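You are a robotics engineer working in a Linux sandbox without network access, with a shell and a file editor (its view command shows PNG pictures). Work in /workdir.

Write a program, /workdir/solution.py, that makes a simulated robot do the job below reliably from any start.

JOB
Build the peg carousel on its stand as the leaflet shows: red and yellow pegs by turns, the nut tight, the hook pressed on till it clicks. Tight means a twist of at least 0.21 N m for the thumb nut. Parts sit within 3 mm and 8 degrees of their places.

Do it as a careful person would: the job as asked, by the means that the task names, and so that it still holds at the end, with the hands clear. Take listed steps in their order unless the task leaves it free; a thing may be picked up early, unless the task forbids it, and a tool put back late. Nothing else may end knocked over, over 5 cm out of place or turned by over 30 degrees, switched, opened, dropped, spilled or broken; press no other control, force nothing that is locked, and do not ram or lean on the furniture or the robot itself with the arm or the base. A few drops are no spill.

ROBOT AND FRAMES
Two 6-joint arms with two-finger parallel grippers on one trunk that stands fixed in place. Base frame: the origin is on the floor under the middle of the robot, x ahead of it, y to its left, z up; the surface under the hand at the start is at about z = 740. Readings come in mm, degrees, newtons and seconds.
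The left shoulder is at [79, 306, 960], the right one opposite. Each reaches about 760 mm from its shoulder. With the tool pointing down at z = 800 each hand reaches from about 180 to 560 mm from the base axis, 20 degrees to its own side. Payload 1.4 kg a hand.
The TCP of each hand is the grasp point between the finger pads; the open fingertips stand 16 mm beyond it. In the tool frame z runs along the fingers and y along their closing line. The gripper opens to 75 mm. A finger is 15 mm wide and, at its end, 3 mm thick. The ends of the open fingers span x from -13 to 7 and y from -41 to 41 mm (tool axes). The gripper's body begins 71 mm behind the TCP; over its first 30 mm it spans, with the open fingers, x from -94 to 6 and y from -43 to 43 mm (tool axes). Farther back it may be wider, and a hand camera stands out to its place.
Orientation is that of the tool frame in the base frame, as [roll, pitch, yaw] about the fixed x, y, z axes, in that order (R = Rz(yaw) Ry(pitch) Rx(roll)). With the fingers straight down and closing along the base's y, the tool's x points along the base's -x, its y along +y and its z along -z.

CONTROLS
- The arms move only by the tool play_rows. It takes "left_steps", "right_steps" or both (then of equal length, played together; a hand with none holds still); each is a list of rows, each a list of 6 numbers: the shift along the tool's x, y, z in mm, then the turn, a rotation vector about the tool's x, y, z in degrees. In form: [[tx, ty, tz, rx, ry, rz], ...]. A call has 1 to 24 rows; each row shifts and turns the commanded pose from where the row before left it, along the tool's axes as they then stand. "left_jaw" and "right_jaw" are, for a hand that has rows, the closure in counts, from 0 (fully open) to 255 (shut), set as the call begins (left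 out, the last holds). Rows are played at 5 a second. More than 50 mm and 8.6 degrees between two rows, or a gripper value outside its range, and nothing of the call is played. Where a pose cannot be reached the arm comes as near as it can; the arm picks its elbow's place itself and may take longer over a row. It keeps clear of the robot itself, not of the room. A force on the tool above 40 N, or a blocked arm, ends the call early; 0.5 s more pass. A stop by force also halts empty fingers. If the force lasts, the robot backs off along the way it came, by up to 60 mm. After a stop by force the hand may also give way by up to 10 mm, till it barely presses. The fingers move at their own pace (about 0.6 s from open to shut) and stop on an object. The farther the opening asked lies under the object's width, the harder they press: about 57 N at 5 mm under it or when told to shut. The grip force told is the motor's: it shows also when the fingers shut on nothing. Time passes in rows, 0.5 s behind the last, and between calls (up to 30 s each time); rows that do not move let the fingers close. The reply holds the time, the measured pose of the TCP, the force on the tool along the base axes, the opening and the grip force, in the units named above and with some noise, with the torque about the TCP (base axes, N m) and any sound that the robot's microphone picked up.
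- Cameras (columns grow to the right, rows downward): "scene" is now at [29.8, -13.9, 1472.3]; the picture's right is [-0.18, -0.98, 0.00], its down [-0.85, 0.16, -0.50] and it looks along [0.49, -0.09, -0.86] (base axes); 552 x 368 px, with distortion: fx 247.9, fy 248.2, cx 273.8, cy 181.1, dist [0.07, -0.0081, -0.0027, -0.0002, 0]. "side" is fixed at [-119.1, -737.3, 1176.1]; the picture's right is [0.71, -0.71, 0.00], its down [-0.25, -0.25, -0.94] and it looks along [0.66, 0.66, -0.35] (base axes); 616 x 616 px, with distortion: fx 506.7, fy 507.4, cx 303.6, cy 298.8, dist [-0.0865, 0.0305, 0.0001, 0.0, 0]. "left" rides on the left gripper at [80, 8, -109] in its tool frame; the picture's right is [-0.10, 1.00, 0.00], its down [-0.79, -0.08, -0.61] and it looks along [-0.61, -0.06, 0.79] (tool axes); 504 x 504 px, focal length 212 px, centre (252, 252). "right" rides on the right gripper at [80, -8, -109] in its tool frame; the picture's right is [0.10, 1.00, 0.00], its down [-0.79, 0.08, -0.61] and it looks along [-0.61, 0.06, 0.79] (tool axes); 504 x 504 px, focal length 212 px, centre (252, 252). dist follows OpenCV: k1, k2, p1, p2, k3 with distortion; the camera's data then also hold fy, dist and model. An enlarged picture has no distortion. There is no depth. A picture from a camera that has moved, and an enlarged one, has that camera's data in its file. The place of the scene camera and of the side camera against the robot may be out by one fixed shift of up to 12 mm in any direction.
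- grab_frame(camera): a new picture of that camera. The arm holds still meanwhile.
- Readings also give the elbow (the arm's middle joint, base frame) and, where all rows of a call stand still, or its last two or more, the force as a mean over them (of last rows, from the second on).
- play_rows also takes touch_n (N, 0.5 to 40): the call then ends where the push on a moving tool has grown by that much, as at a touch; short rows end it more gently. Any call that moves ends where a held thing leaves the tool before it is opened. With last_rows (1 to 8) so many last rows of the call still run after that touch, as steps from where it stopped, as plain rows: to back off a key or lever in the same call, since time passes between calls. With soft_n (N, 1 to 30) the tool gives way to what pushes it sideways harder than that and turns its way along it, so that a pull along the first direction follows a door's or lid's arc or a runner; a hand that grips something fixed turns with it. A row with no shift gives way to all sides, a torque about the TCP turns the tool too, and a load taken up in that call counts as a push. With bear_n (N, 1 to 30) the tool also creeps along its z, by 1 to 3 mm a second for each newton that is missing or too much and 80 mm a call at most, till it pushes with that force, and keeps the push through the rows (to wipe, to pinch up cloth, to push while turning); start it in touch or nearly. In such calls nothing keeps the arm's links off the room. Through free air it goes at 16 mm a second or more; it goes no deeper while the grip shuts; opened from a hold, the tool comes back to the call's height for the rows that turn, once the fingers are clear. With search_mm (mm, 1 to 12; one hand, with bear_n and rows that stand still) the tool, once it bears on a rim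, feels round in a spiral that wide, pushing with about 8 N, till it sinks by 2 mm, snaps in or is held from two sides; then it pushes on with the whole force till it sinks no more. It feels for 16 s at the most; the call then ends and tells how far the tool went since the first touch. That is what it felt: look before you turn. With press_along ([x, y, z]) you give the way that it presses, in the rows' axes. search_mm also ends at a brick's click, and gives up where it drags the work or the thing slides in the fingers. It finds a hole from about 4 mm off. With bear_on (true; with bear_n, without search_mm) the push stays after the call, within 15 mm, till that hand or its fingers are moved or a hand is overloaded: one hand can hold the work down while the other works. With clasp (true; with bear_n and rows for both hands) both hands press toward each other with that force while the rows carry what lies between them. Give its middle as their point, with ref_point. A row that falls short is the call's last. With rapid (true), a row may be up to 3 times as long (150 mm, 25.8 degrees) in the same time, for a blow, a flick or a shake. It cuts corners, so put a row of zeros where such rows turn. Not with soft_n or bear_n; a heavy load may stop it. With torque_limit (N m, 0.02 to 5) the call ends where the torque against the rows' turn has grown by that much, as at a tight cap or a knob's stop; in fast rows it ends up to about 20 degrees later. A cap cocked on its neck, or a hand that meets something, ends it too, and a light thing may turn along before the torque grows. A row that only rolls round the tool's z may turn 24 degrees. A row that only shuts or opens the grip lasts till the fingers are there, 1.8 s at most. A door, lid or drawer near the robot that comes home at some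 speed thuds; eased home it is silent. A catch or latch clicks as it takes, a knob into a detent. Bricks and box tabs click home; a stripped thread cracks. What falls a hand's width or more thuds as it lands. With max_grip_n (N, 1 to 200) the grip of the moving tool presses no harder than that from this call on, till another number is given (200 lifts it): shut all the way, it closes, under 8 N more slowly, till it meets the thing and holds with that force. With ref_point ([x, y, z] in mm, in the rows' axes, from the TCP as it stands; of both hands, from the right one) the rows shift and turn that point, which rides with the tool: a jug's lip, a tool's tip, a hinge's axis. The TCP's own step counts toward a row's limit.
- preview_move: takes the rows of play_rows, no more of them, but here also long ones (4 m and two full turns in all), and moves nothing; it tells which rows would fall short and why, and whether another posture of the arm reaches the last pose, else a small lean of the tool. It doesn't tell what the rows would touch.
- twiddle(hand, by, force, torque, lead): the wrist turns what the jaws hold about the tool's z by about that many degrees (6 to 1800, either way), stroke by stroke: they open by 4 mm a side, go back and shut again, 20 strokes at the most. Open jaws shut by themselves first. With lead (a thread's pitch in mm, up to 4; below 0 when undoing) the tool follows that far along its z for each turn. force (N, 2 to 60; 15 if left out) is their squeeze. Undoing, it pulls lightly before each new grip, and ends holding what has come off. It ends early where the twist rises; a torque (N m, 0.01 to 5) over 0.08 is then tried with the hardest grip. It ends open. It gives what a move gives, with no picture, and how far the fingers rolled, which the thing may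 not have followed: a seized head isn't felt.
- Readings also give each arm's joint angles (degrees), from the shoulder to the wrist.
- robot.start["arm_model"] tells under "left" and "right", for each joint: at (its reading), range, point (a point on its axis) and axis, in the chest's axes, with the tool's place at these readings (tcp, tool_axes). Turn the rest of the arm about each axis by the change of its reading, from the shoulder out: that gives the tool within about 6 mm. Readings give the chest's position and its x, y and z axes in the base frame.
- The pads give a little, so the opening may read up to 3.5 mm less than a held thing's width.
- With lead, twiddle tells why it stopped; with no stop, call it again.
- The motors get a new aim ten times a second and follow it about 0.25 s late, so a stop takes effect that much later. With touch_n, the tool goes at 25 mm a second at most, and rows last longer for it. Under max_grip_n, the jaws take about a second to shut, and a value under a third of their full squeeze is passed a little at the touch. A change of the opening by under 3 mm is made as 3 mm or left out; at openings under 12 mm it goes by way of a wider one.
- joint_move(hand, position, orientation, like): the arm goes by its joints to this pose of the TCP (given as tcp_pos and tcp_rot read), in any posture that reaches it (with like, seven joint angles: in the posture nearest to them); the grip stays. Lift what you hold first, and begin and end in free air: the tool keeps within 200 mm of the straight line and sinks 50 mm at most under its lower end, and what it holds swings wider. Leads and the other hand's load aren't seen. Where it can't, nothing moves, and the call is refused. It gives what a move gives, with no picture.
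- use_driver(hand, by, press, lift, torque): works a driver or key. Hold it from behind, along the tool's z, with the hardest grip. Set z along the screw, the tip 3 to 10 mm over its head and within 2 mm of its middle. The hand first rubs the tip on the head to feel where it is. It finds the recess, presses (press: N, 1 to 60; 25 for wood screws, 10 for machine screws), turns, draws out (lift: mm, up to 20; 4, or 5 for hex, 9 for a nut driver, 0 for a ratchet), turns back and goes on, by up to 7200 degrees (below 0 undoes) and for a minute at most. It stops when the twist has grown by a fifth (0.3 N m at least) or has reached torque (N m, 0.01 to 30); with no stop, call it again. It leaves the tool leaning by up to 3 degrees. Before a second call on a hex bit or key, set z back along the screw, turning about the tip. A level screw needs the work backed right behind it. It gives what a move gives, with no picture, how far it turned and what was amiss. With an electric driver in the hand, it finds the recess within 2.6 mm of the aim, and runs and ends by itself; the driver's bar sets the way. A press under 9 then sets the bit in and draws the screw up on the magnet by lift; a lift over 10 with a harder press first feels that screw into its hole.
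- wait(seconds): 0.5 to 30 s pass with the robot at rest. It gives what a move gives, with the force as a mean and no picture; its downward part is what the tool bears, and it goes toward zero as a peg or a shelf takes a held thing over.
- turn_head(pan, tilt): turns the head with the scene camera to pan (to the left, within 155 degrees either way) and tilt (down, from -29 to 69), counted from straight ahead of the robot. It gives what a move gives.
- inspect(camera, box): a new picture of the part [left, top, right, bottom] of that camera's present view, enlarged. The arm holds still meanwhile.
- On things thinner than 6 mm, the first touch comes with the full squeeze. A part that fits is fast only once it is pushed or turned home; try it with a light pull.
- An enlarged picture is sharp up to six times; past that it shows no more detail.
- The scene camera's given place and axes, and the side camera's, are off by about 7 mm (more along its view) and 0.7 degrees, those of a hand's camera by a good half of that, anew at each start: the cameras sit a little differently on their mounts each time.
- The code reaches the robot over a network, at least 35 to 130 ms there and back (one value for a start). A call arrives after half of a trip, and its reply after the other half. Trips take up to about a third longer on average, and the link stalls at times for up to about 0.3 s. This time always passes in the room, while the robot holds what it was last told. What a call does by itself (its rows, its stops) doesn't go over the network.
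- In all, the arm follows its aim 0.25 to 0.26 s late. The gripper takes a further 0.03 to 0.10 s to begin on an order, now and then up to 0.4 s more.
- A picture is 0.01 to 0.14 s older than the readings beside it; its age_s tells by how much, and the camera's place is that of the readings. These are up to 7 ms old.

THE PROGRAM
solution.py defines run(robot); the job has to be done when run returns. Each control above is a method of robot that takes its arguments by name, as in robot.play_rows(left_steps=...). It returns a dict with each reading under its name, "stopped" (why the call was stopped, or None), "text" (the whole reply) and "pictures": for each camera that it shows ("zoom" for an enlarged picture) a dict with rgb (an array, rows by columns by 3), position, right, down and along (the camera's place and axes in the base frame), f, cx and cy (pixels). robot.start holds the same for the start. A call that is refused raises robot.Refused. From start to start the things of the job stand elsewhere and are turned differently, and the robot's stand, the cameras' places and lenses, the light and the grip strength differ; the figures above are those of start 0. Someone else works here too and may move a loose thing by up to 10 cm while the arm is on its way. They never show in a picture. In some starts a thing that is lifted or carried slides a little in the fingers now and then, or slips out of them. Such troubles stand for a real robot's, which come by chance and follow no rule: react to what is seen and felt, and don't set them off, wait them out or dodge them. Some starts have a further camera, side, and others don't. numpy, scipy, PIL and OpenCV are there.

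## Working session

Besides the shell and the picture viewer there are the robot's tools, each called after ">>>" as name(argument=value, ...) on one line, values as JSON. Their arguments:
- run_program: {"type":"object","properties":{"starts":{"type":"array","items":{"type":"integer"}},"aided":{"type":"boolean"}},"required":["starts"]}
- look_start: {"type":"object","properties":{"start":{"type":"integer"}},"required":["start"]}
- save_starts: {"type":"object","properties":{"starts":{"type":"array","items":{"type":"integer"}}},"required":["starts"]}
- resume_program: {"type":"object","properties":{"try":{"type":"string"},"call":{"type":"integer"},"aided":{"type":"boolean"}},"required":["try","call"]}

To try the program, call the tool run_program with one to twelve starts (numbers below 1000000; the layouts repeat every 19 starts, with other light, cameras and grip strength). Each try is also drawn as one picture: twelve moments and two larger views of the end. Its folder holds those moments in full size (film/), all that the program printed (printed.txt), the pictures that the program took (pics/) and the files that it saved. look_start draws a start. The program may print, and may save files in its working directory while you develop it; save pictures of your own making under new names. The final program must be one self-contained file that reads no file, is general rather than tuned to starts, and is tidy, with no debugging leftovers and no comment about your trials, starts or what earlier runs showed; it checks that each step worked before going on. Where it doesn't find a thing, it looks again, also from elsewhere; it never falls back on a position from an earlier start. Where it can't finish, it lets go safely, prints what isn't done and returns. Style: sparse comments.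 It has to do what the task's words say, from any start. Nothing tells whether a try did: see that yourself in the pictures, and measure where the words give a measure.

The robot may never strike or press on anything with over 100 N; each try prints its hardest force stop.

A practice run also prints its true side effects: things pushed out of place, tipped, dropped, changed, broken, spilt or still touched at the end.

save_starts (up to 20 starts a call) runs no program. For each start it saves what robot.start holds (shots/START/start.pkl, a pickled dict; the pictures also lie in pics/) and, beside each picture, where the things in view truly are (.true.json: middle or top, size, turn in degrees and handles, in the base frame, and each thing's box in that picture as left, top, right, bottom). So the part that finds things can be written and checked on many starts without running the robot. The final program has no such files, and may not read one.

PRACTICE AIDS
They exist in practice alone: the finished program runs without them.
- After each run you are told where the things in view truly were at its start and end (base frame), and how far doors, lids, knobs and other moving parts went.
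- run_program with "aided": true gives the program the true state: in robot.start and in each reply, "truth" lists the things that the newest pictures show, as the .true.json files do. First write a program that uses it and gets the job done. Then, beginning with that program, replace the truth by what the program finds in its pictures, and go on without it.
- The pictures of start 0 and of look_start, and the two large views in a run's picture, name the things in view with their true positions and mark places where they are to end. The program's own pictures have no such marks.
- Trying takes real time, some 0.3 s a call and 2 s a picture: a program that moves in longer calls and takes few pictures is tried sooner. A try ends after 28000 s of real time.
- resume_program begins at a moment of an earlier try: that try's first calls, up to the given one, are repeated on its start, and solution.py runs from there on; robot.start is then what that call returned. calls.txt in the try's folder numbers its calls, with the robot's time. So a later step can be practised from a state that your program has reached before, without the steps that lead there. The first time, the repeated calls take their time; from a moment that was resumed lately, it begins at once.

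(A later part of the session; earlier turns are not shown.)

```bash
cd /workdir; cat src/i_see.py
```

```text
# ---------------------------------------------------------------- looking and moving

PARK = {hand: np.array([side * 95, -10, 105, 80, 0, 0.0]) for hand, side in zip(HANDS, (1, -1))}
LIFTS = [np.zeros(6)] + [a * np.array(v) for a in (5, 10, 16, 24, 34) for v in ((0, -1, 0, 0.6, 0, 0), (0, -1.9, 1.5, 0.4, 0, 0))]
RISKY = 9.0
# A hand that watches looks past its fingertips.
GAZE = rot(EX, 15) @ EZ
POSTS = np.array([rot(EZ, yaw) @ rot(EY, -tilt) @ DOWN @ rot(EZ, roll) for yaw in range(0, 360, 15)
                  for tilt in range(15, 76, 15) for roll in range(-90, 91, 45)])
SEARCH_SPOTS = np.array([[x, y, 0.0] for x in (-110, 130) for y in (-380, -130, 130, 380)])


def ease(s):
    s = np.clip(s, 0, 1)
    return s * s * (3 - 2 * s)


def round_about(points, margin):
    return (np.reshape(points, (-1, 1, 3)) + block(*[(-margin, margin)] * 3)).reshape(-1, 3)


class Worker:
    """Surveys the table, looks with the hands and moves them about."""

    def __init__(self, robot):
        self.rig = Rig(robot)
        self.arms = self.rig.arms
        self.world = self.planner = self.scene = self.head = None
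        self.last_seen = []
        self.frame = np.array(robot.start['pictures']['scene']['rgb'].shape[1::-1])
        self.rng = np.random.default_rng(1)

    def other(self, arm):
        return self.arms[OTHER[arm.hand]]

    def begin(self):
        for hand, arm in self.arms.items():
            arm.follow(np.linspace(arm.q, PARK[hand], 17)[1:])
        for pan, tilt in ((0, 57), (20, 52), (-20, 52), (0, 45), (0, 65)):
            self.rig.call('turn_head', pan=pan, tilt=tilt)
            wide = self.rig.picture('scene', [0, 0, *self.frame])
            with contextlib.suppress(Trouble):
                self.rig.kit = find_kit(wide)
                break
        else:
            raise Trouble('the stand is not seen')
        self.scene = View(wide, inv(self.rig.kit) @ camera_pose(wide))
        white_balance(self.scene)
        self.survey()
        for arm in self.arms.values():
            self.calibrate(arm)

    def scene_view(self):
        """An enlarged picture of the whole work area from the head."""
        wide = self.rig.picture('scene', [0, 0, *self.frame])
        uv = View(wide, self.scene.T).pixel(block(WORK_X, WORK_Y, (TABLE_Z, 80)))
        low, high, tile = np.maximum(uv.min(0), 0), np.minimum(uv.max(0), self.frame), np.array([120, 80])
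        counts = np.ceil((high - low - tile) / (tile - 15)).astype(int) + 1
        corners = [np.linspace(a, b, n).astype(int) for a, b, n in zip(low, high - tile, counts)]
        tiles = [self.rig.picture('scene', [x, y, x + tile[0], y + tile[1]]) for x in corners[0] for y in corners[1]]
        others = self.world.bodies()[2:] if self.world else []
        view = View(mosaic(wide, tiles), self.scene.T, self.scene.gains, things=others)
        white_balance(view)
        for anew in (False, True):
            if anew:
                view.T = inv(find_kit(wide)) @ camera_pose(wide)
            support = fit_camera(view, [(STAND, STILL)], others, inv(view.T)[:3, 3], [(view.T, spread(8, 1))], [10, 6, 3, 2, 2])[1]
            note('scene', '%.2f' % support)  #DBG
            if support > 0.5:
                break
        self.scene = view
        return view

    def follow_kit(self):
        """Take note if the head sees that the kit's board has been shifted."""
        corners, head = rectangle(MAT_X, MAT_Y, 0), inv(self.rig.kit) @ self.head
        rays = apply(inv(self.scene.T), corners) @ head[:3, :3].T
        seen = head[:3, 3] - rays * head[2, 3] / rays[:, 2:]
        note('board', (seen - corners)[:, :2].ravel())  #DBG
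        if np.linalg.norm(seen - corners, axis=1).max() > 3:
            a, b = corners - corners.mean(0), seen - seen.mean(0)
            R = rot(EZ, np.degrees(np.arctan2(np.cross(a, b)[:, 2].sum(), (a * b).sum())))
            self.rig.kit = self.rig.kit @ pose(R, seen.mean(0) - R @ corners.mean(0))
            self.world.move_kit(self.rig.kit)
            for arm in self.arms.values():
                arm.cal.P[6:8, 6:8] += np.diag([25.0, 25.0])

    def survey(self):
        """Park the hands, check what is built and find all loose parts."""
        for arm in self.arms.values():
            self.park(arm)
        view = self.scene_view()
        if self.world is None:
            self.world, self.head = World(self.rig.kit, find_clutter(view)), self.rig.kit @ view.T
            self.planner = Planner(self.arms, self.world)
        self.follow_kit()
        world = self.world
        others = [b for b in world.built() if b[0] is not HUB]
        T, _, support = fit_body([view], HUB, world.hub, [(STILL, spread([1.5, 1.5, 0.05], [0.05, 0.05, 4]))], [8, 4, 2], others)
        note('hub', to_vec(T), support)  #DBG
        if support[0] > 0.4:
            world.move_hub(T)
        doubtful = [p for p in world.parts if p.place and not p.fast and not self.shows(view, p)]
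        before, world.parts = [p for p in world.parts if not p.place], [p for p in world.parts if p.place]
        self.find_loose(view, before)
        if doubtful:
            for part in doubtful:
                self.check(part)
            before += [p for p in doubtful if not p.place]
            world.parts = [p for p in world.parts if p.place]
            self.find_loose(view, before)
        note('survey', [(p.kind, p.centre.round().tolist(), len(p.rivals)) for p in world.parts if not p.place], view=view, bodies=world.bodies())  #DBG

    def find_loose(self, view, before):
        world, hidden = self.world, out_of_bounds(view, self.world.clutter)
        for kind, count in COUNTS.items():
            old = [p for p in before if p.kind == kind]
            found = find_parts(view, kind, count - sum(p.kind == kind for p in world.parts), world.bodies(), hidden, [p.lay for p in old])
            for part in found:
                part.moves = max((p.moves for p in old if np.linalg.norm(apply(p.lay, p.shape.centre) - part.centre) < 25), default=0)
            world.parts += found
        self.last_seen = [apply(p.lay, p.shape.centre) for p in before] + self.last_seen

    def search(self, kinds):
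        """Look with the hands for parts that the head doesn't see, first where one was last. Returns whether one was found."""
        world = self.world
        vacant = [spot for spot in self.last_seen if all(np.linalg.norm(p.centre - spot) > 20 for p in world.loose())]
        for spot in vacant[:3] + list(self.rng.permutation(SEARCH_SPOTS)):
            arm = self.arms[HANDS[int(apply(self.rig.kit, spot)[1] < 0)]]
            posts = (self.outlook(arm, spot, 220, tilt, roll) for tilt in (-15, 0, 15, 30) for roll in self.rng.permutation([-50, 0, 50]))
            q = next((q for q in posts if q is not None), None)
            if q is None:
                continue
            self.park(self.other(arm))
            arm.jaw(75)
            self.travel(arm, q)
            self.look(arm)
            view = self.hand_view(arm, [92, 92, 412, 412])
            hidden = out_of_bounds(view, world.clutter)
            found = [part for kind in kinds for part in
                     find_parts(view, kind, COUNTS[kind] - sum(p.kind == kind for p in world.parts), world.bodies(), hidden)]
            note('search', spot.round(), [(p.kind, p.centre.round().tolist()) for p in found], view=view, bodies=[p.body for p in found])  #DBG
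            if found:
                world.parts += found
                return True
        return False

    def shows(self, view, part):
        """Whether the head sees a part in its place."""
        T, _, support = fit_body([view], part.shape, part.T, [(part.T, spread(1.5, 3))], [5, 2.5], self.world.bodies(part))
        off = np.linalg.norm(view.pixel(apply(T, part.shape.corners)) - view.pixel(apply(part.T, part.shape.corners)), axis=1).max()
        note('shows', part.place, '%.1f px' % off, support)  #DBG
        return support[0] > 0.45 and off < 5

    def check(self, part):
        """Look at a built part with both hands."""
        eyes, across = [], ORIGIN
        for arm in self.arms.values():
            if self.watch(arm, apply(part.T, SKINS[part.shape][::20]), self.world.bodies(part), across):
                eyes.append(arm)
                across = part.centre - (arm.tool() @ arm.mount)[:3, 3]
        self.sits(part, eyes)
        for arm in eyes:
            self.park(arm)

    def sits(self, part, eyes):
        """Whether a part sits in its place, as some hands see it. If not, it counts as loose again."""
        views = self.anchored(eyes, part.place, apply(part.T, part.shape.corners), [part.body], part)
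        support, T, _ = self.locate(views, part.shape, part.T, doubt_of([1.5, 1.5, 2.5], 3), lambda _: self.world.bodies(part))
        off = offset_from(T, part.T, part.shape.centre)
        if part.kind not in ('arm', *PEGS):
            off[5] = 0
        note('sits', part.place, '%.2f' % support, off, views=views, bodies=[(part.shape, T)])  #DBG
        play = 1.4 if part.kind in (*PEGS, 'hook', 'nut') else 1.0
        if support > 0.5 and np.linalg.norm(off[:3]) < 2.0 * play and np.linalg.norm(off[3:]) < 5 * play:
            return True
        part.place, part.fast = None, False
        if support > 0.5:
            part.T = part.lay = T
        return False

    def socket(self, place):
        """The part that takes a peg, or None."""
        return next((p for p in self.world.parts if place and place[0] in PEGS and p.place == ('arm', place[1])), None)

    def anchored(self, eyes, place, points, hiding, *without):
        """Enlarged views of some points and of what bears a place, with their cameras put right against that."""
        world, base = self.world, self.socket(place)
        if not place:
            return [self.zoom(arm, round_about(points, 10)) for arm in eyes]
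        if base:
            shape, T, doubt = base.shape, base.T, doubt_of([0.7, 1.0, 0.4], [0.4, 0.4, 1.0], base.T)
        else:
            shape, T, doubt = HUB, world.hub, doubt_of([0.8, 0.8, 0.1], [0.1, 0.1, 2.0])
        views = [self.zoom(arm, round_about(np.r_[points, apply(T, shape.corners)], 6)) for arm in eyes]
        hiding = hiding + [b for b in world.bodies(base, *without) if b[0] is not HUB or base]
        support, X, fits = self.locate(views, shape, T, doubt, lambda _: hiding, 1.3)
        note('anchor', '%.2f' % support, offset_from(X, T, shape.centre), *[('%.2f %.1f' % f[1:], offset_from(f[0], X, shape.centre)[:3]) for f in fits])  #DBG
        if support > 0.4:
            for view, (seen, met, shown) in zip(views, fits):
                if met > 0.42 and shown > 0.3:
                    view.T = X @ inv(seen) @ view.T
            if base:
                base.T = X
            else:
                world.move_hub(X)
        return views

    def locate(self, views, shape, T, doubt, hiding, error=0.25):
        """The pose near T that suits all views best. Returns its edge support, the pose and each view's own fit."""
        views, best = [view.shaded(shape.solids[0].colour) for view in views], (-NEVER, 0.0, T, [])
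        for attempt in range(14 * bool(views)):
            jolt = self.rng.multivariate_normal(np.zeros(6), doubt) * (attempt >= len(views)) * (1 + attempt / 10)
            first = attempt % len(views)
            X, fits = fuse(views[first:] + views[:first], shape, T, doubt * (1 + 2 * jolt.any()),
                           nudged(T, jolt, apply(T, shape.centre)), hiding, error)
            fits, off = [fits[view] for view in views], offset_from(X, T, shape.centre)
            support, shown = np.array([fit[1:] for fit in fits]).T
            worth = shown @ (support - 0.4) - 0.004 * off @ np.linalg.solve(doubt, off)
            if worth > best[0] + 0.02:
                best = (worth, shown @ support / max(shown.sum(), 0.5), X, fits)
                weakest = support[shown > 0.3].min(initial=1)
            if weakest > 0.75 - attempt / 60:
                break
        return best[1:]

    def refit(self, part, views, info):
        """Fit a part's pose anew, if the views show it well enough."""
        views, px = [view.shaded(COLOURS[part.kind]) for view in views], window(views[-1], part.centre, 1)[2]
        T, _, support = fit_body(views, part.shape, part.T, [(part.T, info)],
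                                 np.clip(np.array([4, 2, 1]) * px, 2.5, 20), self.world.bodies(part))
        note('refit', part.kind, support, offset_from(T, part.T, part.shape.centre), view=views[-1], bodies=[(part.shape, T)])  #DBG
        if support[0] > 0.4:
            part.T = T
        return support[0] > 0.4

    # ---- hand cameras

    def hand_view(self, arm, box=None):
        other, held = self.other(arm), [(a.held.shape, a.load()) for a in self.arms.values() if a.held]
        return View(self.rig.picture(arm.hand, box), arm.tool() @ arm.mount, arm.gains, gripper_bodies(inv(arm.mount), arm.width),
                    gripper_bodies(other.tool(), other.width) + [(CAMERA, other.tool())], self.world.bodies() + held)

    def zoom(self, arm, points):
        """An enlarged picture of some points."""
        f, middle, full = arm.lens
        C = apply(inv(arm.tool() @ arm.mount), points)
        uv = np.clip(f * C[:, :2] / np.maximum(C[:, 2:], 1) + middle, 0, full)
        size = int(np.clip(np.ptp(uv, axis=0).max() + 8, full / 5, full))
        corner = np.clip((uv.min(0) + uv.max(0) - size) / 2, 0, full - size).astype(int)
        return self.hand_view(arm, [*corner, *(corner + size)])

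    def look(self, arm):
        """Find where a hand truly is from the stand in its picture. Returns whether enough of that was in view."""
        kit, world = self.rig.kit, self.world
        covariance = arm.cal.expect(arm.q, kit)
        view = self.hand_view(arm)
        arm.gains = white_balance(view)
        expected, sigma, tcp = view.T, np.sqrt(np.diag(covariance)), inv(arm.mount)[:3, 3]
        doubt = view.f * (np.linalg.norm(sigma[:3]) / 200 + np.radians(np.linalg.norm(sigma[3:])))
        reaches = [r for r in (22, 14, 9) if r < 2 * doubt] + [6, 4, 2.5]
        other, best = self.other(arm), (0.0, 0.0, None, None)
        blind = list(view.blind)  #DBG
        hiding = [p.body for p in world.loose()] + ([(other.held.shape, other.load())] if other.held else [])
        view.blind += [(arm.held.shape, inv(arm.grip @ arm.mount))] if arm.held else []
        for attempt in range(16):
            if attempt in (1, 5):
                covariance = arm.cal.expect(arm.q, kit, 2.0 if attempt == 1 else 4.0)
                reaches = [16, 10, 6, 4, 2.5] if attempt == 1 else [28, 18, 12, 6, 4, 2.5]
            jolt = self.rng.multivariate_normal(np.zeros(6), covariance) * (attempt > 1) * (1 + 0.05 * attempt)
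            view.T = nudged(expected, jolt, arm.tool()[:3, 3])
            info, support, count = fit_camera(view, world.built(), hiding, tcp, [(expected, np.linalg.inv(covariance))], reaches)
            off = offset_from(view.T, expected, tcp)
            worth = support - 0.003 * max(off @ np.linalg.solve(covariance, off) - 12, 0)
            if count > 40 and worth > best[0] - 0.02 * (attempt in (1, 5)):
                best = (worth, support, view.T, info)
            if best[0] > 0.68 or doubt < 12 and (count < 30 or attempt > 3 and (best[0] > 0.55 or count < 100)):
                break
        if best[0] > 0.5:
            arm.cal.learn(arm.q, kit, best[2] @ inv(arm.mount), best[3])
        view.T, view.blind = arm.tool() @ arm.mount, blind  #DBG
        note('look', arm.hand, 'sup %.2f %.2f n %d tries %d doubt %.0f' % (best[0], best[1], count, attempt, doubt), offset_from(view.T, expected, tcp), view=view, bodies=world.bodies())  #DBG
        if best[0] < 0.4 and count > 150:
            raise Trouble(f'the {arm.hand} camera does not find the stand')
        return best[0] > 0.5

    def fit_mount(self, arm):
        """The edge support and the camera's place on the hand, as the fingers in its picture have it."""
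        view = self.hand_view(arm, [162, 162, 342, 342])
        view.T, view.blind, view.others, view.things = arm.mount, [], [], []
        grey = view.image.mean(2)
        view.maps[DARK] = ramp(grey, *(np.percentile(grey, [60, 8]) @ [[0.7, 0.3], [0.3, 0.7]])).astype(np.float32)
        fingers, doubt, best = gripper_bodies(STILL, arm.width)[1:], np.array([2.5, 3, 5.5]), (0.0, arm.mount)
        for attempt in range(14):
            view.T = arm.mount @ pose(None, self.rng.normal(0, doubt) * (attempt > 0))
            support = fit_camera(view, fingers, [], ORIGIN, [(arm.mount, spread(doubt, 0.3, arm.mount))], [32, 24, 14, 8, 4, 3])[1]
            best = max(best, (support, view.T), key=lambda b: b[0])
            if best[0] > 0.86 - 0.02 * attempt and best[0] > 0.72:
                break
        view.T = best[1]  #DBG
        note('mount', arm.hand, to_vec(inv(arm.mount) @ view.T), '%.2f' % best[0], attempt, view=view, bodies=fingers)  #DBG
        return best

    def outlook(self, arm, spot, distance, tilt, roll=0.0):
        """The joints at which a hand's camera looks at a spot, or None."""
        way = spot - apply(inv(self.rig.kit), ARM_BASE[arm.hand])
        R = rot(EZ, np.degrees(np.arctan2(way[1], way[0]))) @ rot(EY, -tilt) @ DOWN @ rot(EZ, roll)
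        q, margin = arm.joints(pose(R, spot - R @ arm.mount[:3, 2] * distance))
        return q if margin > 3 and self.room(arm, q[None])[0] > 14 else None

    def calibrate(self, arm):
        side = 1 if arm.hand == 'left' else -1
        if arm.width < 74:
            arm.jaw(75)
        best = (0.0, arm.mount)
        for x, y, tilt in ((-70, 510, -5), (-120, 500, -15), (20, 520, 0), (-70, 560, 10), (190, 250, 5), (-100, 200, 0), (0, 300, 10)):
            q = self.outlook(arm, np.array([x, side * y, TABLE_Z]), 190, tilt)
            if q is not None and best[0] < 0.72:
                self.travel(arm, q)
                best = max(best, self.fit_mount(arm), key=lambda b: b[0])
        arm.mount = best[1]
        located = 0
        for y, distance, tilt, roll in ((40, 230, 5, 0), (130, 190, 25, 60), (130, 190, 10, -60), (0, 170, 30, 0), (200, 200, 0, 0), (0, 260, 15, 0)):
            q = self.outlook(arm, np.array([-30, side * y, 40]), distance, tilt, roll)
            if q is not None and located < 3:
                with contextlib.suppress(Trouble):
                    self.travel(arm, q)
                    located += self.look(arm)
        if not located:
            raise Trouble(f'the {arm.hand} camera does not find the stand')
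        self.park(arm)

    def watch(self, arm, points, hiding, across):
        """Bring a free hand to where it sees some points from the side, crosswise to a way. Returns whether it could."""
        rays = POSTS @ arm.mount[:3, :3] @ GAZE
        n = np.repeat(np.flatnonzero((rays[:, 2] < -0.22) & (rays[:, 2] > -0.75)), 3)
        rays, distance = rays[n], np.resize([280.0, 360, 450], len(n))
        eyes = points.mean(0) - rays * distance[:, None]
        q, margin = arm.joints(pose(POSTS[n], eyes - POSTS[n] @ arm.mount[:3, 3]))
        cost = (distance / 250 + 8 * (rays[:, 2] + 0.42) ** 2 + 2.5 * (unit(rays * [1, 1, 0]) @ unit(across * [1, 1, 0])) ** 2
                + np.exp(-np.maximum(margin, 0) / 10) + np.abs(q - arm.q).max(1) / 200)
        links = link_points(arm.hand, q)[:, 2:]
        fine = (margin > 6) & ((links[..., 0] > 230) | (np.abs(links[..., 1]) > 280)).all(1)
        order = [n for n in np.argsort(cost) if fine[n]][:250]
        other, ranked = self.other(arm), []
        hiding = hiding + gripper_bodies(other.tool(), other.width) + [(CAMERA, other.tool())]
        for n in np.array(order)[self.room(arm, q[order]) > 19][:70] if order else ():
            if len(ranked) < 3 or cost[n] < min(ranked)[0]:
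                hidden = [shape.hides(apply(inv(T), points), apply(inv(T), eyes[n]), 0) for shape, T in hiding]
                hidden += [solid.hides(points, eyes[n]) for solid in self.world.clutter]
                ranked.append((cost[n] + 5 * np.any(hidden, 0).mean(), n))
        for _, n in sorted(ranked)[:3]:
            note('watch', arm.hand, '%.1f %.1f' % (_, cost[n]), rays[n], distance[n], unit(across))  #DBG
            with contextlib.suppress(Trouble):
                self.travel(arm, q[n])
                self.look(arm)
                return True
        return False

    # ---- free motion

    def room(self, arm, path):
        """The room that a hand and its load have at joint positions."""
        T, cloud, other = arm.tool(path), self.world.cloud(), self.other(arm)
        cloud = np.r_[cloud, gripper_cloud(other.tool(), other.width)]
        if other.held:
            cloud = np.r_[cloud, cloud_of([(other.held.shape, other.load())], 2.0)]
        room = [gripper_room(T, arm.width, cloud), floor_room(T, arm.width), self.world.wrist_room(arm.hand, path),
                arms_apart(arm.hand, path, other.q)]
        if arm.held:
            X = T @ inv(arm.grip)
            P = apply(X, arm.held.shape.corners)
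            room += [part_room(arm.held.kind, X, cloud), (P[..., 2] - floor_height(P)).min(1)]
        return np.min(room, 0)

    def escapes(self, arm, q):
        """Straight ways from joint positions to where there is more room, the best first."""
        T, steps = arm.tool(q), np.arange(0, 99, 7.0)
        ways = np.r_[[EZ if arm.held else -T[:3, 2], -T[:3, 2]], EXITS, unit(COMPASS - 0.2 * EZ)]
        paths, margin = arm.joints(shifted(np.tile(T, (len(ways), len(steps), 1, 1)), ways[:, None] * steps[:, None]))
        room = self.room(arm, paths.reshape(-1, 6)).reshape(margin.shape)
        tightest = np.minimum.accumulate(np.where(margin > min(margin[0, 0], 0) - 0.5, room, -NEVER), 1)
        worth = np.minimum(room, 30) - steps / 20 - np.maximum(min(room[0, 0], 12) - tightest, 0)
        worth[tightest < min(room[0, 0] - 1.5, 4)] = -NEVER
        worth[:, 0], found = -NEVER, []
        worth[0] += 6
        while len(found) < 2 and worth.max() > min(room[0, 0], 30):
            n, last = np.unravel_index(worth.argmax(), worth.shape)
            found.append(paths[n, :last + 1])
            worth[angle(ways, ways[n]) < 45] = -NEVER
        return found

    def wriggles(self, arm, q):
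        """A way round corners from joint positions up into the open, if there is one."""
        shifts = np.moveaxis(np.mgrid[-13:14, -13:14, -2:13], 0, -1) * 7.0
        paths, margin = arm.joints(shifted(np.tile(arm.tool(q), (*shifts.shape[:3], 1, 1)), shifts))
        cell, room = (13, 13, 2), np.full(margin.shape, -NEVER)
        fine = margin >= min(margin[cell], 0)
        room[fine] = self.room(arm, paths[fine])
        price = np.where(room > min(room[cell] - 0.5, 2), 1 + np.maximum(9 - room, 0) ** 2 / 4, NEVER)
        left = np.where((room > 14) & (shifts[..., 2] == shifts[..., 2].max()), 0, NEVER)
        for _ in range(50):
            left = np.minimum(left, minimum_filter(left, 3, mode='nearest') + price)
        path, steps = [q], np.mgrid[-1:2, -1:2, -1:2].reshape(3, -1).T
        while 0 < left[cell] < NEVER:
            near = np.clip(steps + cell, 0, np.array(left.shape) - 1)
            cell = tuple(near[left[tuple(near.T)].argmin()])
            path += [(path[-1] + paths[cell]) / 2, paths[cell]]
        return [np.array(path)] * (len(path) > 1)

    def way(self, arm, start, goal):
        """The joint path with the least lift that has room, and by how much it falls short of that."""
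        s = np.linspace(0, 1, 160)[:, None]
        best = (NEVER, None)
        for lift in LIFTS:
            along = ease((s - 0.12) / 0.76) if lift.any() else s
            path = start + (goal - start) * along + lift * ease(np.minimum(s, 1 - s) / 0.3)
            path = np.clip(path, np.minimum(LOW, np.minimum(start, goal)), np.maximum(HIGH, np.maximum(start, goal)))
            T = fk(arm.hand, path)
            step = to_vec(inv(T[:-1]) @ T[1:])
            length = np.r_[0, np.cumsum(np.maximum(np.linalg.norm(step[:, :3], axis=1), 5.5 * np.linalg.norm(step[:, 3:], axis=1)))]

            def at(distances):
                return np.array([np.interp(distances, length, joint) for joint in path.T]).T

            d = np.linspace(0, length[-1], int(length[-1] / 12) + 2)
            room = self.room(arm, at(d))
            wanted = np.minimum(14, np.minimum(room[0] + 0.2 * d, room[-1] + 0.2 * d[::-1]) - 1.5)
            short = (wanted - room).max() + RISKY * (room < np.minimum(wanted, 4) - 1.5).any()
            if short < best[0]:
                count = int(length[-1] / 30) + 3
                u = np.arange(1, count + 1) / count
                best = (short, at(length[-1] * (0.45 * u + 0.55 * ease(u))))
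            if short <= 0:
                break
        return best

    def route(self, arm, goal, ends):
        """Like way, but with the ends that a method finds, and if need be through a posture high over the table."""
        outs, ins = (ends(arm, q) + [q[None]] for q in (arm.q, goal))

        def easiest(pairs):
            found = (NEVER, None)
            for out, into in pairs:
                if found[0] > 0:
                    short, path = self.way(arm, out[-1], into[-1])
                    found = min(found, (short, np.r_[out[1:], path, into[-2::-1]]), key=lambda f: f[0])
            return found

        best = easiest(itertools.product(outs, ins))
        for middle in ((0.0, 95.0, 60.0), (-20.0, 110.0, 60.0), (10.0, 60.0, 70.0), (0.0, 60.0, 30.0)):
            via = np.r_[(arm.q[0] + goal[0]) / 2, middle, 0, (arm.q[5] + goal[5]) / 2][None]
            if best[0] > 0 and self.room(arm, via)[0] > 14:
                first, second = easiest((out, via) for out in outs), easiest((via, into) for into in ins)
                best = min(best, (max(first[0], second[0]), np.r_[first[1], second[1]]), key=lambda b: b[0])
        return best

    def travel(self, arm, goal):
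        if np.abs(goal - arm.q).max() < 0.3:
            return
        if (goal < LOW - 3).any() or (goal > HIGH + 3).any():
            raise Trouble('a pose is out of reach')
        short, path = self.way(arm, arm.q, goal)
        for enough, ends in ((0, self.escapes), (RISKY, self.wriggles)):
            if short > enough:
                short, path = min((short, path), self.route(arm, goal, ends), key=lambda b: b[0])
        note('travel', arm.hand, len(path), '%.1f' % short, goal.round())  #DBG
        if short > RISKY:
            raise Trouble('no free way')
        path = np.r_[[arm.q], path, path[-1:]]
        try:
            arm.follow(path[1:])
            if np.abs(arm.q - np.clip(goal, LOW, HIGH)).max() > 4:
                raise Trouble(f'the {arm.hand} hand is held back')
        except Trouble:
            reached = max(np.abs(path - arm.q).sum(1).argmin(), 1)
            arm.follow(path[max(reached - 2, 0):reached][::-1])
            raise

    def park(self, arm):
        """Take a hand away from the work; if the other one is in its way, that goes first."""
        if np.abs(arm.q - PARK[arm.hand]).max() > 4:
            try:
                self.travel(arm, PARK[arm.hand])
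            except Trouble:
                for one in (self.other(arm), arm):
                    self.travel(one, PARK[one.hand])
```

```bash
cd /workdir; cat src/l_job.py src/m_run.py src/e_arm.py
```

```text
# ---------------------------------------------------------------- the job

class Builder(Fitter):
    """Decides what to do next, till the carousel stands."""

    def open_places(self, kinds):
        filled = [p.place for p in self.world.parts]
        return [place for kind in kinds for place in PLACES[kind] if place not in filled]

    def seats(self, part):
        """The open seats for a part. The far arms go in first, as the near ones would be in the hand's way."""
        places = self.open_places([part.kind])
        if part.kind == 'arm':
            places = [p for p in places if abs(wrap(p[1])) == min(abs(wrap(a)) for _, a in places)]
        return [(place, T) for place in places for T in PLACES[part.kind][place]]

    def plan(self, part, aside=False, holder=None):
        goals = np.array([self.seat(*seat) for seat in self.seats(part)])
        t = time.process_time()  #DBG
        leg = Route(self.planner, part, goals, holder).first_leg(aside)
        note('plan', part.kind, 'held' if holder else part.centre.round(), 'aside' * aside, leg.hand, leg.action, '%.1f' % leg.cost, 'cpu %.1f' % (time.process_time() - t))  #DBG
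        return leg

    def lay(self, arm, target):
        """Put the held part on the mat or hang it in the rack. Returns whether it was let go."""
        if arm.held.kind in PEGS and hanging(target):
            drop = target[2, 3] - RACK_TOP
            return self.fit(arm, None, shifted(target, -drop * EZ), drop)
        return self.put_down(arm, target)

    def move(self, part, leg, aside=False):
        """Take a part up and bring it to its place, or to a spot from where it gets there more easily."""
        if not self.pick(part, leg):
            return
        arm = self.arms[leg.hand]
        for _ in range(5):
            leg = self.plan(part, aside, arm)
            if leg.cost == NEVER or leg.action == 'take':
                break
            if leg.action == 'pass':
                arm = self.hand_over(arm, leg)
            elif self.lay(arm, leg.target) if leg.action == 'stop' else self.fit(arm, *self.seats(part)[leg.target], leg.detail):
                return
        raise Trouble(f'no way on with a {part.kind}')

    def perched(self, part):
        """Whether a peg hangs by a corner of its head on the outside of the rack, from where it may fall."""
        x, y, z = part.centre
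        return part.kind in PEGS and 35 < z < 42 and 8 < min(abs(x - slot) for slot in RACK_X) < 27 and RACK_Y[0] - 12 < y < RACK_Y[1] + 12

    def shut_in(self, part):
        """Whether the growing carousel would make a part hard to get at."""
        if np.hypot(*part.centre[:2]) > 260:
            return False
        cloud = self.world.cloud(part)
        later = self.planner.takes(part, np.r_[cloud, CAROUSELS[part.kind]]).min()
        return later > 3.2 and later > self.planner.takes(part, cloud).min() + 1.0

    def make_room(self):
        """Move a part that is badly off where it is. Returns whether there was one."""
        loose = sorted((p for p in self.world.loose() if p.moves < 3), key=lambda p: p.centre[0])
        for part in itertools.chain(filter(self.perched, loose), filter(self.shut_in, loose)):
            leg = self.plan(part, part.kind != 'arm')
            if leg.cost < NEVER:
                self.move(part, leg, part.kind != 'arm')
                return True
        return False

    def free(self, part):
        """Help a part that can't be taken: put a neighbour aside or slide it. Returns whether anything was tried."""
        near = [p for p in self.world.loose() if p is not part and np.linalg.norm(p.centre - part.centre) < 170]
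        near.sort(key=lambda p: np.linalg.norm(p.centre - part.centre))
        for n, other in enumerate(near[:4]):
            if self.planner.takes(part, self.world.cloud(part, *near[:n + 1])).min() < NEVER:
                leg = self.plan(other, aside=True)
                if leg.cost < NEVER:
                    self.move(other, leg, aside=True)
                    return True
        way = plan_slide(self.planner, part)
        if way:
            self.slide(part, *way)
        return bool(way)

    def step(self):
        """The kinds of part whose turn it is, or None."""
        slack = [p.kind for p in self.world.parts if p.place and p.kind in ('nut', 'hook') and not p.fast]
        return next((step for step in STEPS if self.open_places(step) or step[0] in slack), None)

    def advance(self, step):
        """Do the next thing for a step."""
        if not self.open_places(step):
            part = next(p for p in self.world.parts if p.kind in step and p.place)
            if part.kind == 'nut':
                return self.tighten(part)
            part.place = None
        if step == STEPS[0] and self.make_room():
            return
        due = [p for p in self.world.loose() if p.kind in step and self.open_places([p.kind])]
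        if not due:
            if not self.search([kind for kind in step if self.open_places([kind])]):
                raise Trouble(f'no {step[0]} is seen')
            return
        due.sort(key=lambda p: self.planner.takes(p, self.world.cloud(p)).min())
        best = (Leg(), None)
        for part in due:
            best = min(best, (self.plan(part), part), key=lambda b: b[0].cost)
            if best[0].cost < 3.5:
                break
        if best[1]:
            self.move(best[1], best[0])
        elif not any(self.free(part) for part in due):
            raise Trouble(f'a {due[0].kind} is out of reach')

    def clear(self):
        """Get the hands free and away from the work."""
        for arm in self.arms.values():
            if arm.held and arm.width < 3:
                arm.held = None
            if self.room(arm, arm.q[None])[0] < 10:
                if arm.squeeze > 2 and not arm.held:
                    arm.jaw(min(arm.width + 12, 75))
                for path in self.escapes(arm, arm.q)[:1]:
                    with contextlib.suppress(Trouble):
                        arm.follow(path[1:])
        for arm in self.arms.values():
            if arm.held:
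                leg = self.plan(arm.held, True, arm)
                if not self.lay(arm, leg.target if leg.action == 'stop' else arm.held.lay):
                    raise Trouble('a part could not be put down')

    def undone(self):
        if self.world is None:
            return ['nothing is built']
        missing = [f'{len(self.open_places([kind]))} x {kind} not in place' for kind in SHAPES if self.open_places([kind])]
        return missing + [f'{p.kind} not fast' for p in self.world.parts if p.kind in ('nut', 'hook') and p.place and not p.fast]

    def build(self):
        """Work till a look at the whole shows the job done."""
        troubles, troubled, checked = 0, False, STEPS[0]
        for _ in range(200):
            save_state(self)  #DBG
            try:
                step = self.step()
                if troubled or (step != checked and step in (STEPS[1], PEGS, None)):
                    self.clear()
                    self.survey()
                    troubled, checked = False, self.step()
                elif step:
                    self.advance(step)
                else:
                    return
            except (Trouble, self.rig.robot.Refused) as trouble:
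                note('TROUBLE', trouble)  #DBG
                troubled, troubles = True, troubles + 1
                if troubles > 36:
                    raise
        raise Trouble('the work does not come to an end')

    def leave(self):
        """Put down what is held and take the hands away, as far as that goes."""
        for _ in range(3 * bool(self.world)):
            with contextlib.suppress(Trouble, self.rig.robot.Refused):
                self.clear()
        for arm in self.arms.values():
            with contextlib.suppress(Trouble, self.rig.robot.Refused):
                if arm.held:
                    self.set_down(arm)
                if self.world:
                    self.park(arm)

    def set_down(self, arm):
        """Lower the held part onto whatever is under it and let go."""
        arm.line(shifted(arm.tool(), -EZ * apply(arm.load(), arm.held.shape.corners)[:, 2].min()), step=4, free=False, touch_n=8)
        self.release(arm, arm.load())


def run(robot):
    builder = Builder(robot)
    try:
        builder.begin()
        builder.build()
    except (Trouble, robot.Refused) as trouble:
        print('Giving up:', trouble)
        builder.leave()
    print('Not done: ' + ', '.join(builder.undone()) if builder.undone() else 'The carousel is built.')


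# ---------------------------------------------------------------- one arm: calibration and motion

DEAD_BAND = np.array([0.38, 0.85, 0.5, 0.45, 0.46, 0.42])
BACKLASH = np.array([0.16, 0.03, 0.03, 0.02, 0.04, 0.02])
STIFFNESS = np.array([1.4, 1.4, 1.4, 0.175, 0.175, 0.175])  # N m to a degree
AIM_SPARE = np.array([1.0, 1.0, 4.0, 0.6, 0.6, 0.6])
LEAST_STEP = np.array([0.02, 0.04, 0.04, 0.05, 0.05, 0.1])
LOCAL_ERROR = np.array([1.0, 1.0, 1.0, 0.3, 0.3, 0.3])


class Calibration:
    """A Kalman filter on the joints' zeros, a shift of the base and an error that is local to a posture."""

    def __init__(self, hand):
        self.hand, self.last = hand, None
        self.x = np.zeros(15)
        self.P = np.diag(np.r_[1.0, 1.2, 1.2, 2.2, 2.0, 2.2, 12, 12, 9, LOCAL_ERROR] ** 2)
        # The readings are best in the middle of the work space, so the shift goes with the zeros.
        middle = np.array([0, 25, 85, 65, 0, 0.0])
        link = np.eye(15)
        link[6:9, :6] = -self.jacobian(middle, np.eye(4))[:3, :6]
        self.P = link @ self.P @ link.T

    def tool(self, q, kit, x=None):
        x = self.x if x is None else x
        T = fk(self.hand, q + x[:6])
        T = pose(from_vec(x[9:])[:3, :3] @ T[..., :3, :3], T[..., :3, 3] + x[6:9] + x[9:12])
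        return inv(kit) @ T

    def joints(self, T, kit):
        T, x = kit @ T, self.x
        return ik(self.hand, pose(from_vec(x[9:])[:3, :3].T @ T[..., :3, :3], T[..., :3, 3] - x[6:9] - x[9:12]), x[:6])

    def jacobian(self, q, kit):
        T = self.tool(q, kit)
        return np.array([offset_from(self.tool(q, kit, self.x + d), T, np.zeros(3)) for d in np.eye(15) * 0.01]).T * 100

    def expect(self, q, kit, drift=0.2):
        """The covariance of the tool's pose at a posture."""
        if self.last is not None:
            keep = np.r_[np.ones(9), np.full(6, np.exp(-np.abs(q - self.last) @ [8, 8, 6, 4, 3, 2] / 250))]
            self.x = self.x * keep
            self.P = self.P * np.outer(keep, keep) + np.diag((1 - keep ** 2) * np.r_[np.zeros(9), LOCAL_ERROR ** 2])
        self.P = self.P + np.diag(np.r_[np.zeros(9), drift * LOCAL_ERROR] ** 2)
        self.last = q
        J = self.jacobian(q, kit)
        return J @ self.P @ J.T

    def learn(self, q, kit, T, info):
        """Take in a tool pose that was fitted with the expected covariance as its prior."""
        J = self.jacobian(q, kit)
        S = J @ self.P @ J.T
        gain = self.P @ J.T @ np.linalg.inv(S)
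        for _ in range(2):
            self.x = self.x + gain @ offset_from(T, self.tool(q, kit), np.zeros(3))
        self.P = self.P - gain @ (S - np.linalg.inv(info)) @ gain.T


class Arm:
    """Poses are true ones in the kit frame; q and aim are as the robot reads and commands them."""

    def __init__(self, rig, hand):
        self.rig, self.hand, self.cal, self.q = rig, hand, Calibration(hand), np.zeros(6)
        self.read(rig.reply)
        self.aim = read_pose(rig.reply, hand)
        picture = rig.reply['pictures'][hand]
        self.mount = inv(self.aim) @ camera_pose(picture)
        self.lens = picture['f'], np.array([picture['cx'], picture['cy']]), len(picture['rgb'])
        self.lag = np.array([-DEAD_BAND, DEAD_BAND])
        self.held, self.grip, self.grade, self.gains = None, None, None, np.ones(3)

    def read(self, reply):
        motors = ik(self.hand, read_pose(reply, self.hand))[0]
        self.q = np.clip(self.q, motors - BACKLASH, motors + BACKLASH)
        self.moment = np.array(reply[self.hand + '_moment'])
        self.width, self.squeeze = reply[self.hand + '_width'], reply[self.hand + '_gripper_force']
        self.force = np.array(reply[self.hand + '_contact_force'])

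    def tool(self, q=None):
        return self.cal.tool(self.q if q is None else q, self.rig.kit)

    def joints(self, T):
        return self.cal.joints(T, self.rig.kit)

    def load(self):
        """The pose of the held part."""
        return self.tool() @ inv(self.grip)

    def play(self, aims, **options):
        """Play joint aims as rows. Only a touch that was asked for may end them early."""
        rows = []
        for T in fk(self.hand, np.clip(aims, LOW - AIM_SPARE, HIGH + AIM_SPARE)):
            v = to_vec(inv(self.aim) @ T)
            count = int(max(np.linalg.norm(v[:3]) / 48, np.linalg.norm(v[3:]) / 8.3)) + 1
            for X in blend(self.aim, T, np.arange(1, count + 1) / count):
                v = to_vec(inv(self.aim) @ X)
                rows.append([round(float(a), 1) for a in v[:3]] + [round(float(a), 2) for a in v[3:]])
                self.aim = self.aim @ from_vec(rows[-1])
        for first in range(0, len(rows), 24):
            reply = self.rig.call('play_rows', **{self.hand + '_steps': rows[first:first + 24]}, **options)
            if reply['stopped'] or 'out of reach' in reply['text']:
                self.rig.relax()
                if 'touch_n' in options:
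                    return
                raise Trouble(f"the {self.hand} hand stopped short: {reply['stopped'] or 'out of reach'}")

    def rates(self, q, point):
        """How a point of the tool shifts and turns for a degree of each joint."""
        return np.array([offset_from(self.tool(q + d), self.tool(q), point) for d in np.eye(6) * 0.01]).T * 100

    def lead(self, q, point, force):
        """How far the joints' aims must lead for a point of the tool to push with a force."""
        return force @ np.degrees(self.rates(q, point)[:3]) / 1000 / STIFFNESS

    def outward(self, T):
        """The level way from the shoulder to a pose."""
        return unit((T[:3, 3] - apply(inv(self.rig.kit), ARM_BASE[self.hand])) * [1, 1, 0])

    def follow(self, path, trust=1.0, free=True, **options):
        """Go along joint positions, with each joint's aim ahead by its friction."""
        start, ahead = self.q, ik(self.hand, self.aim)[0] - self.q
        at, aims = start.copy(), []
        way = np.zeros(6)
        moving = np.abs(np.array(path) - start).max(0) > LEAST_STEP
        for q in path:
            step = moving & (np.abs(q - at) > LEAST_STEP)
            way, at = np.where(step, np.sign(q - at), way), np.where(step, q, at)
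            lag = np.where(way > 0, self.lag[1], self.lag[0])
            taut = ahead / lag > 0.6
            aims.append(np.where(way == 0, start + 0.6 * ahead,
                                 q + np.where(taut & (np.abs(q - start) < 0.5), ahead, trust * lag)))
        self.play(aims, **options)
        seen = ik(self.hand, self.aim)[0] - self.q
        if free and (np.abs(seen) > DEAD_BAND + 2.5).any():
            self.rig.relax()
        elif free:
            for side, sign in enumerate((-1, 1)):
                moved = (way == sign) & ((self.q - start) * sign > 0.15)
                new = sign * np.clip(sign * seen, 0.4 * DEAD_BAND, 1.6 * DEAD_BAND)
                self.lag[side] += np.where(moved, 0.3 * (new - self.lag[side]), 0)

    def line(self, T, step=6.0, **options):
        """Go straight to a pose."""
        now = self.tool()
        far, turn = gap(now, T)
        count = int(max(far / step, turn / step * 2)) + 1
        self.follow(self.joints(blend(now, T, np.arange(1, count + 1) / count))[0], **options)

    def settle(self, T, point=(0, 0, 0), near=(0.5, 0.5, 0.7), lean=0.8, tries=10):
        """Bring a point of the tool to where it is at pose T. Returns the error left, in tolerances (outward, across, up)."""
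        out = self.outward(T)
        scale = block_diag(np.array([out, np.cross(EZ, out), EZ]) / np.c_[list(near)], np.eye(3) / lean)
        for n in range(tries + 1):
            error = scale @ offset_from(T, self.tool(), point)
            if np.abs(error).max() < 1 or n == tries:
                return np.abs(error).max()
            if n == 6 and np.abs(error).max() > 3:
                self.rig.relax()
            J = scale @ self.rates(self.q, point)
            turn = np.linalg.solve(J.T @ J + np.eye(6) * 0.5, J.T @ error)
            self.follow([self.q + turn * min(1, 3 / np.abs(turn).max())], trust=0.8)

    def jaw(self, opening, force=200):
        """Set the fingers. As they let go the aim goes slack, so that friction keeps the arm where it is."""
        counts = int(np.clip(round(255 * (1 - opening / 75)), 0, 255))
        aim = self.q + self.lag.mean(0) if opening and self.squeeze > 2 else ik(self.hand, self.aim)[0]
        self.play([aim], max_grip_n=force, **{self.hand + '_jaw': counts})
        for _ in range(3):
            if abs(self.width - opening) > 3 and self.squeeze < min(0.5 * force, 4):
                self.rig.call('wait', seconds=0.5)


class Rig:
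    """The robot, with its latest readings."""

    def __init__(self, robot):
        self.robot, self.reply, self.kit, self.clicks = robot, robot.start, np.eye(4), 0
        self.arms = {hand: Arm(self, hand) for hand in HANDS}

    def call(self, name, **arguments):
        self.reply = getattr(self.robot, name)(**arguments)
        self.clicks += any(line.startswith('heard') and ('snap' in line or 'click' in line)
                           for line in self.reply['text'].splitlines())
        if 'left_tcp_pos' in self.reply:
            for arm in self.arms.values():
                arm.read(self.reply)
        return self.reply

    def relax(self):
        """Command the arms to where they are, so that their aims are known again."""
        note('relax')  #DBG
        for hand, arm in self.arms.items():
            arm.aim = fk(hand, np.clip(arm.q, LOW, HIGH))
            with contextlib.suppress(self.robot.Refused):
                self.call('joint_move', hand=hand, position=arm.aim[:3, 3].tolist(), like=joints_told(hand, arm.q),
                          orientation=Rotation.from_matrix(arm.aim[:3, :3]).as_euler('xyz', degrees=True).tolist())

    def picture(self, camera, box=None):
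        if box is None:
            return self.call('grab_frame', camera=camera)['pictures'][camera]
        return self.call('inspect', camera=camera, box=[int(v) for v in box])['pictures']['zoom']
```

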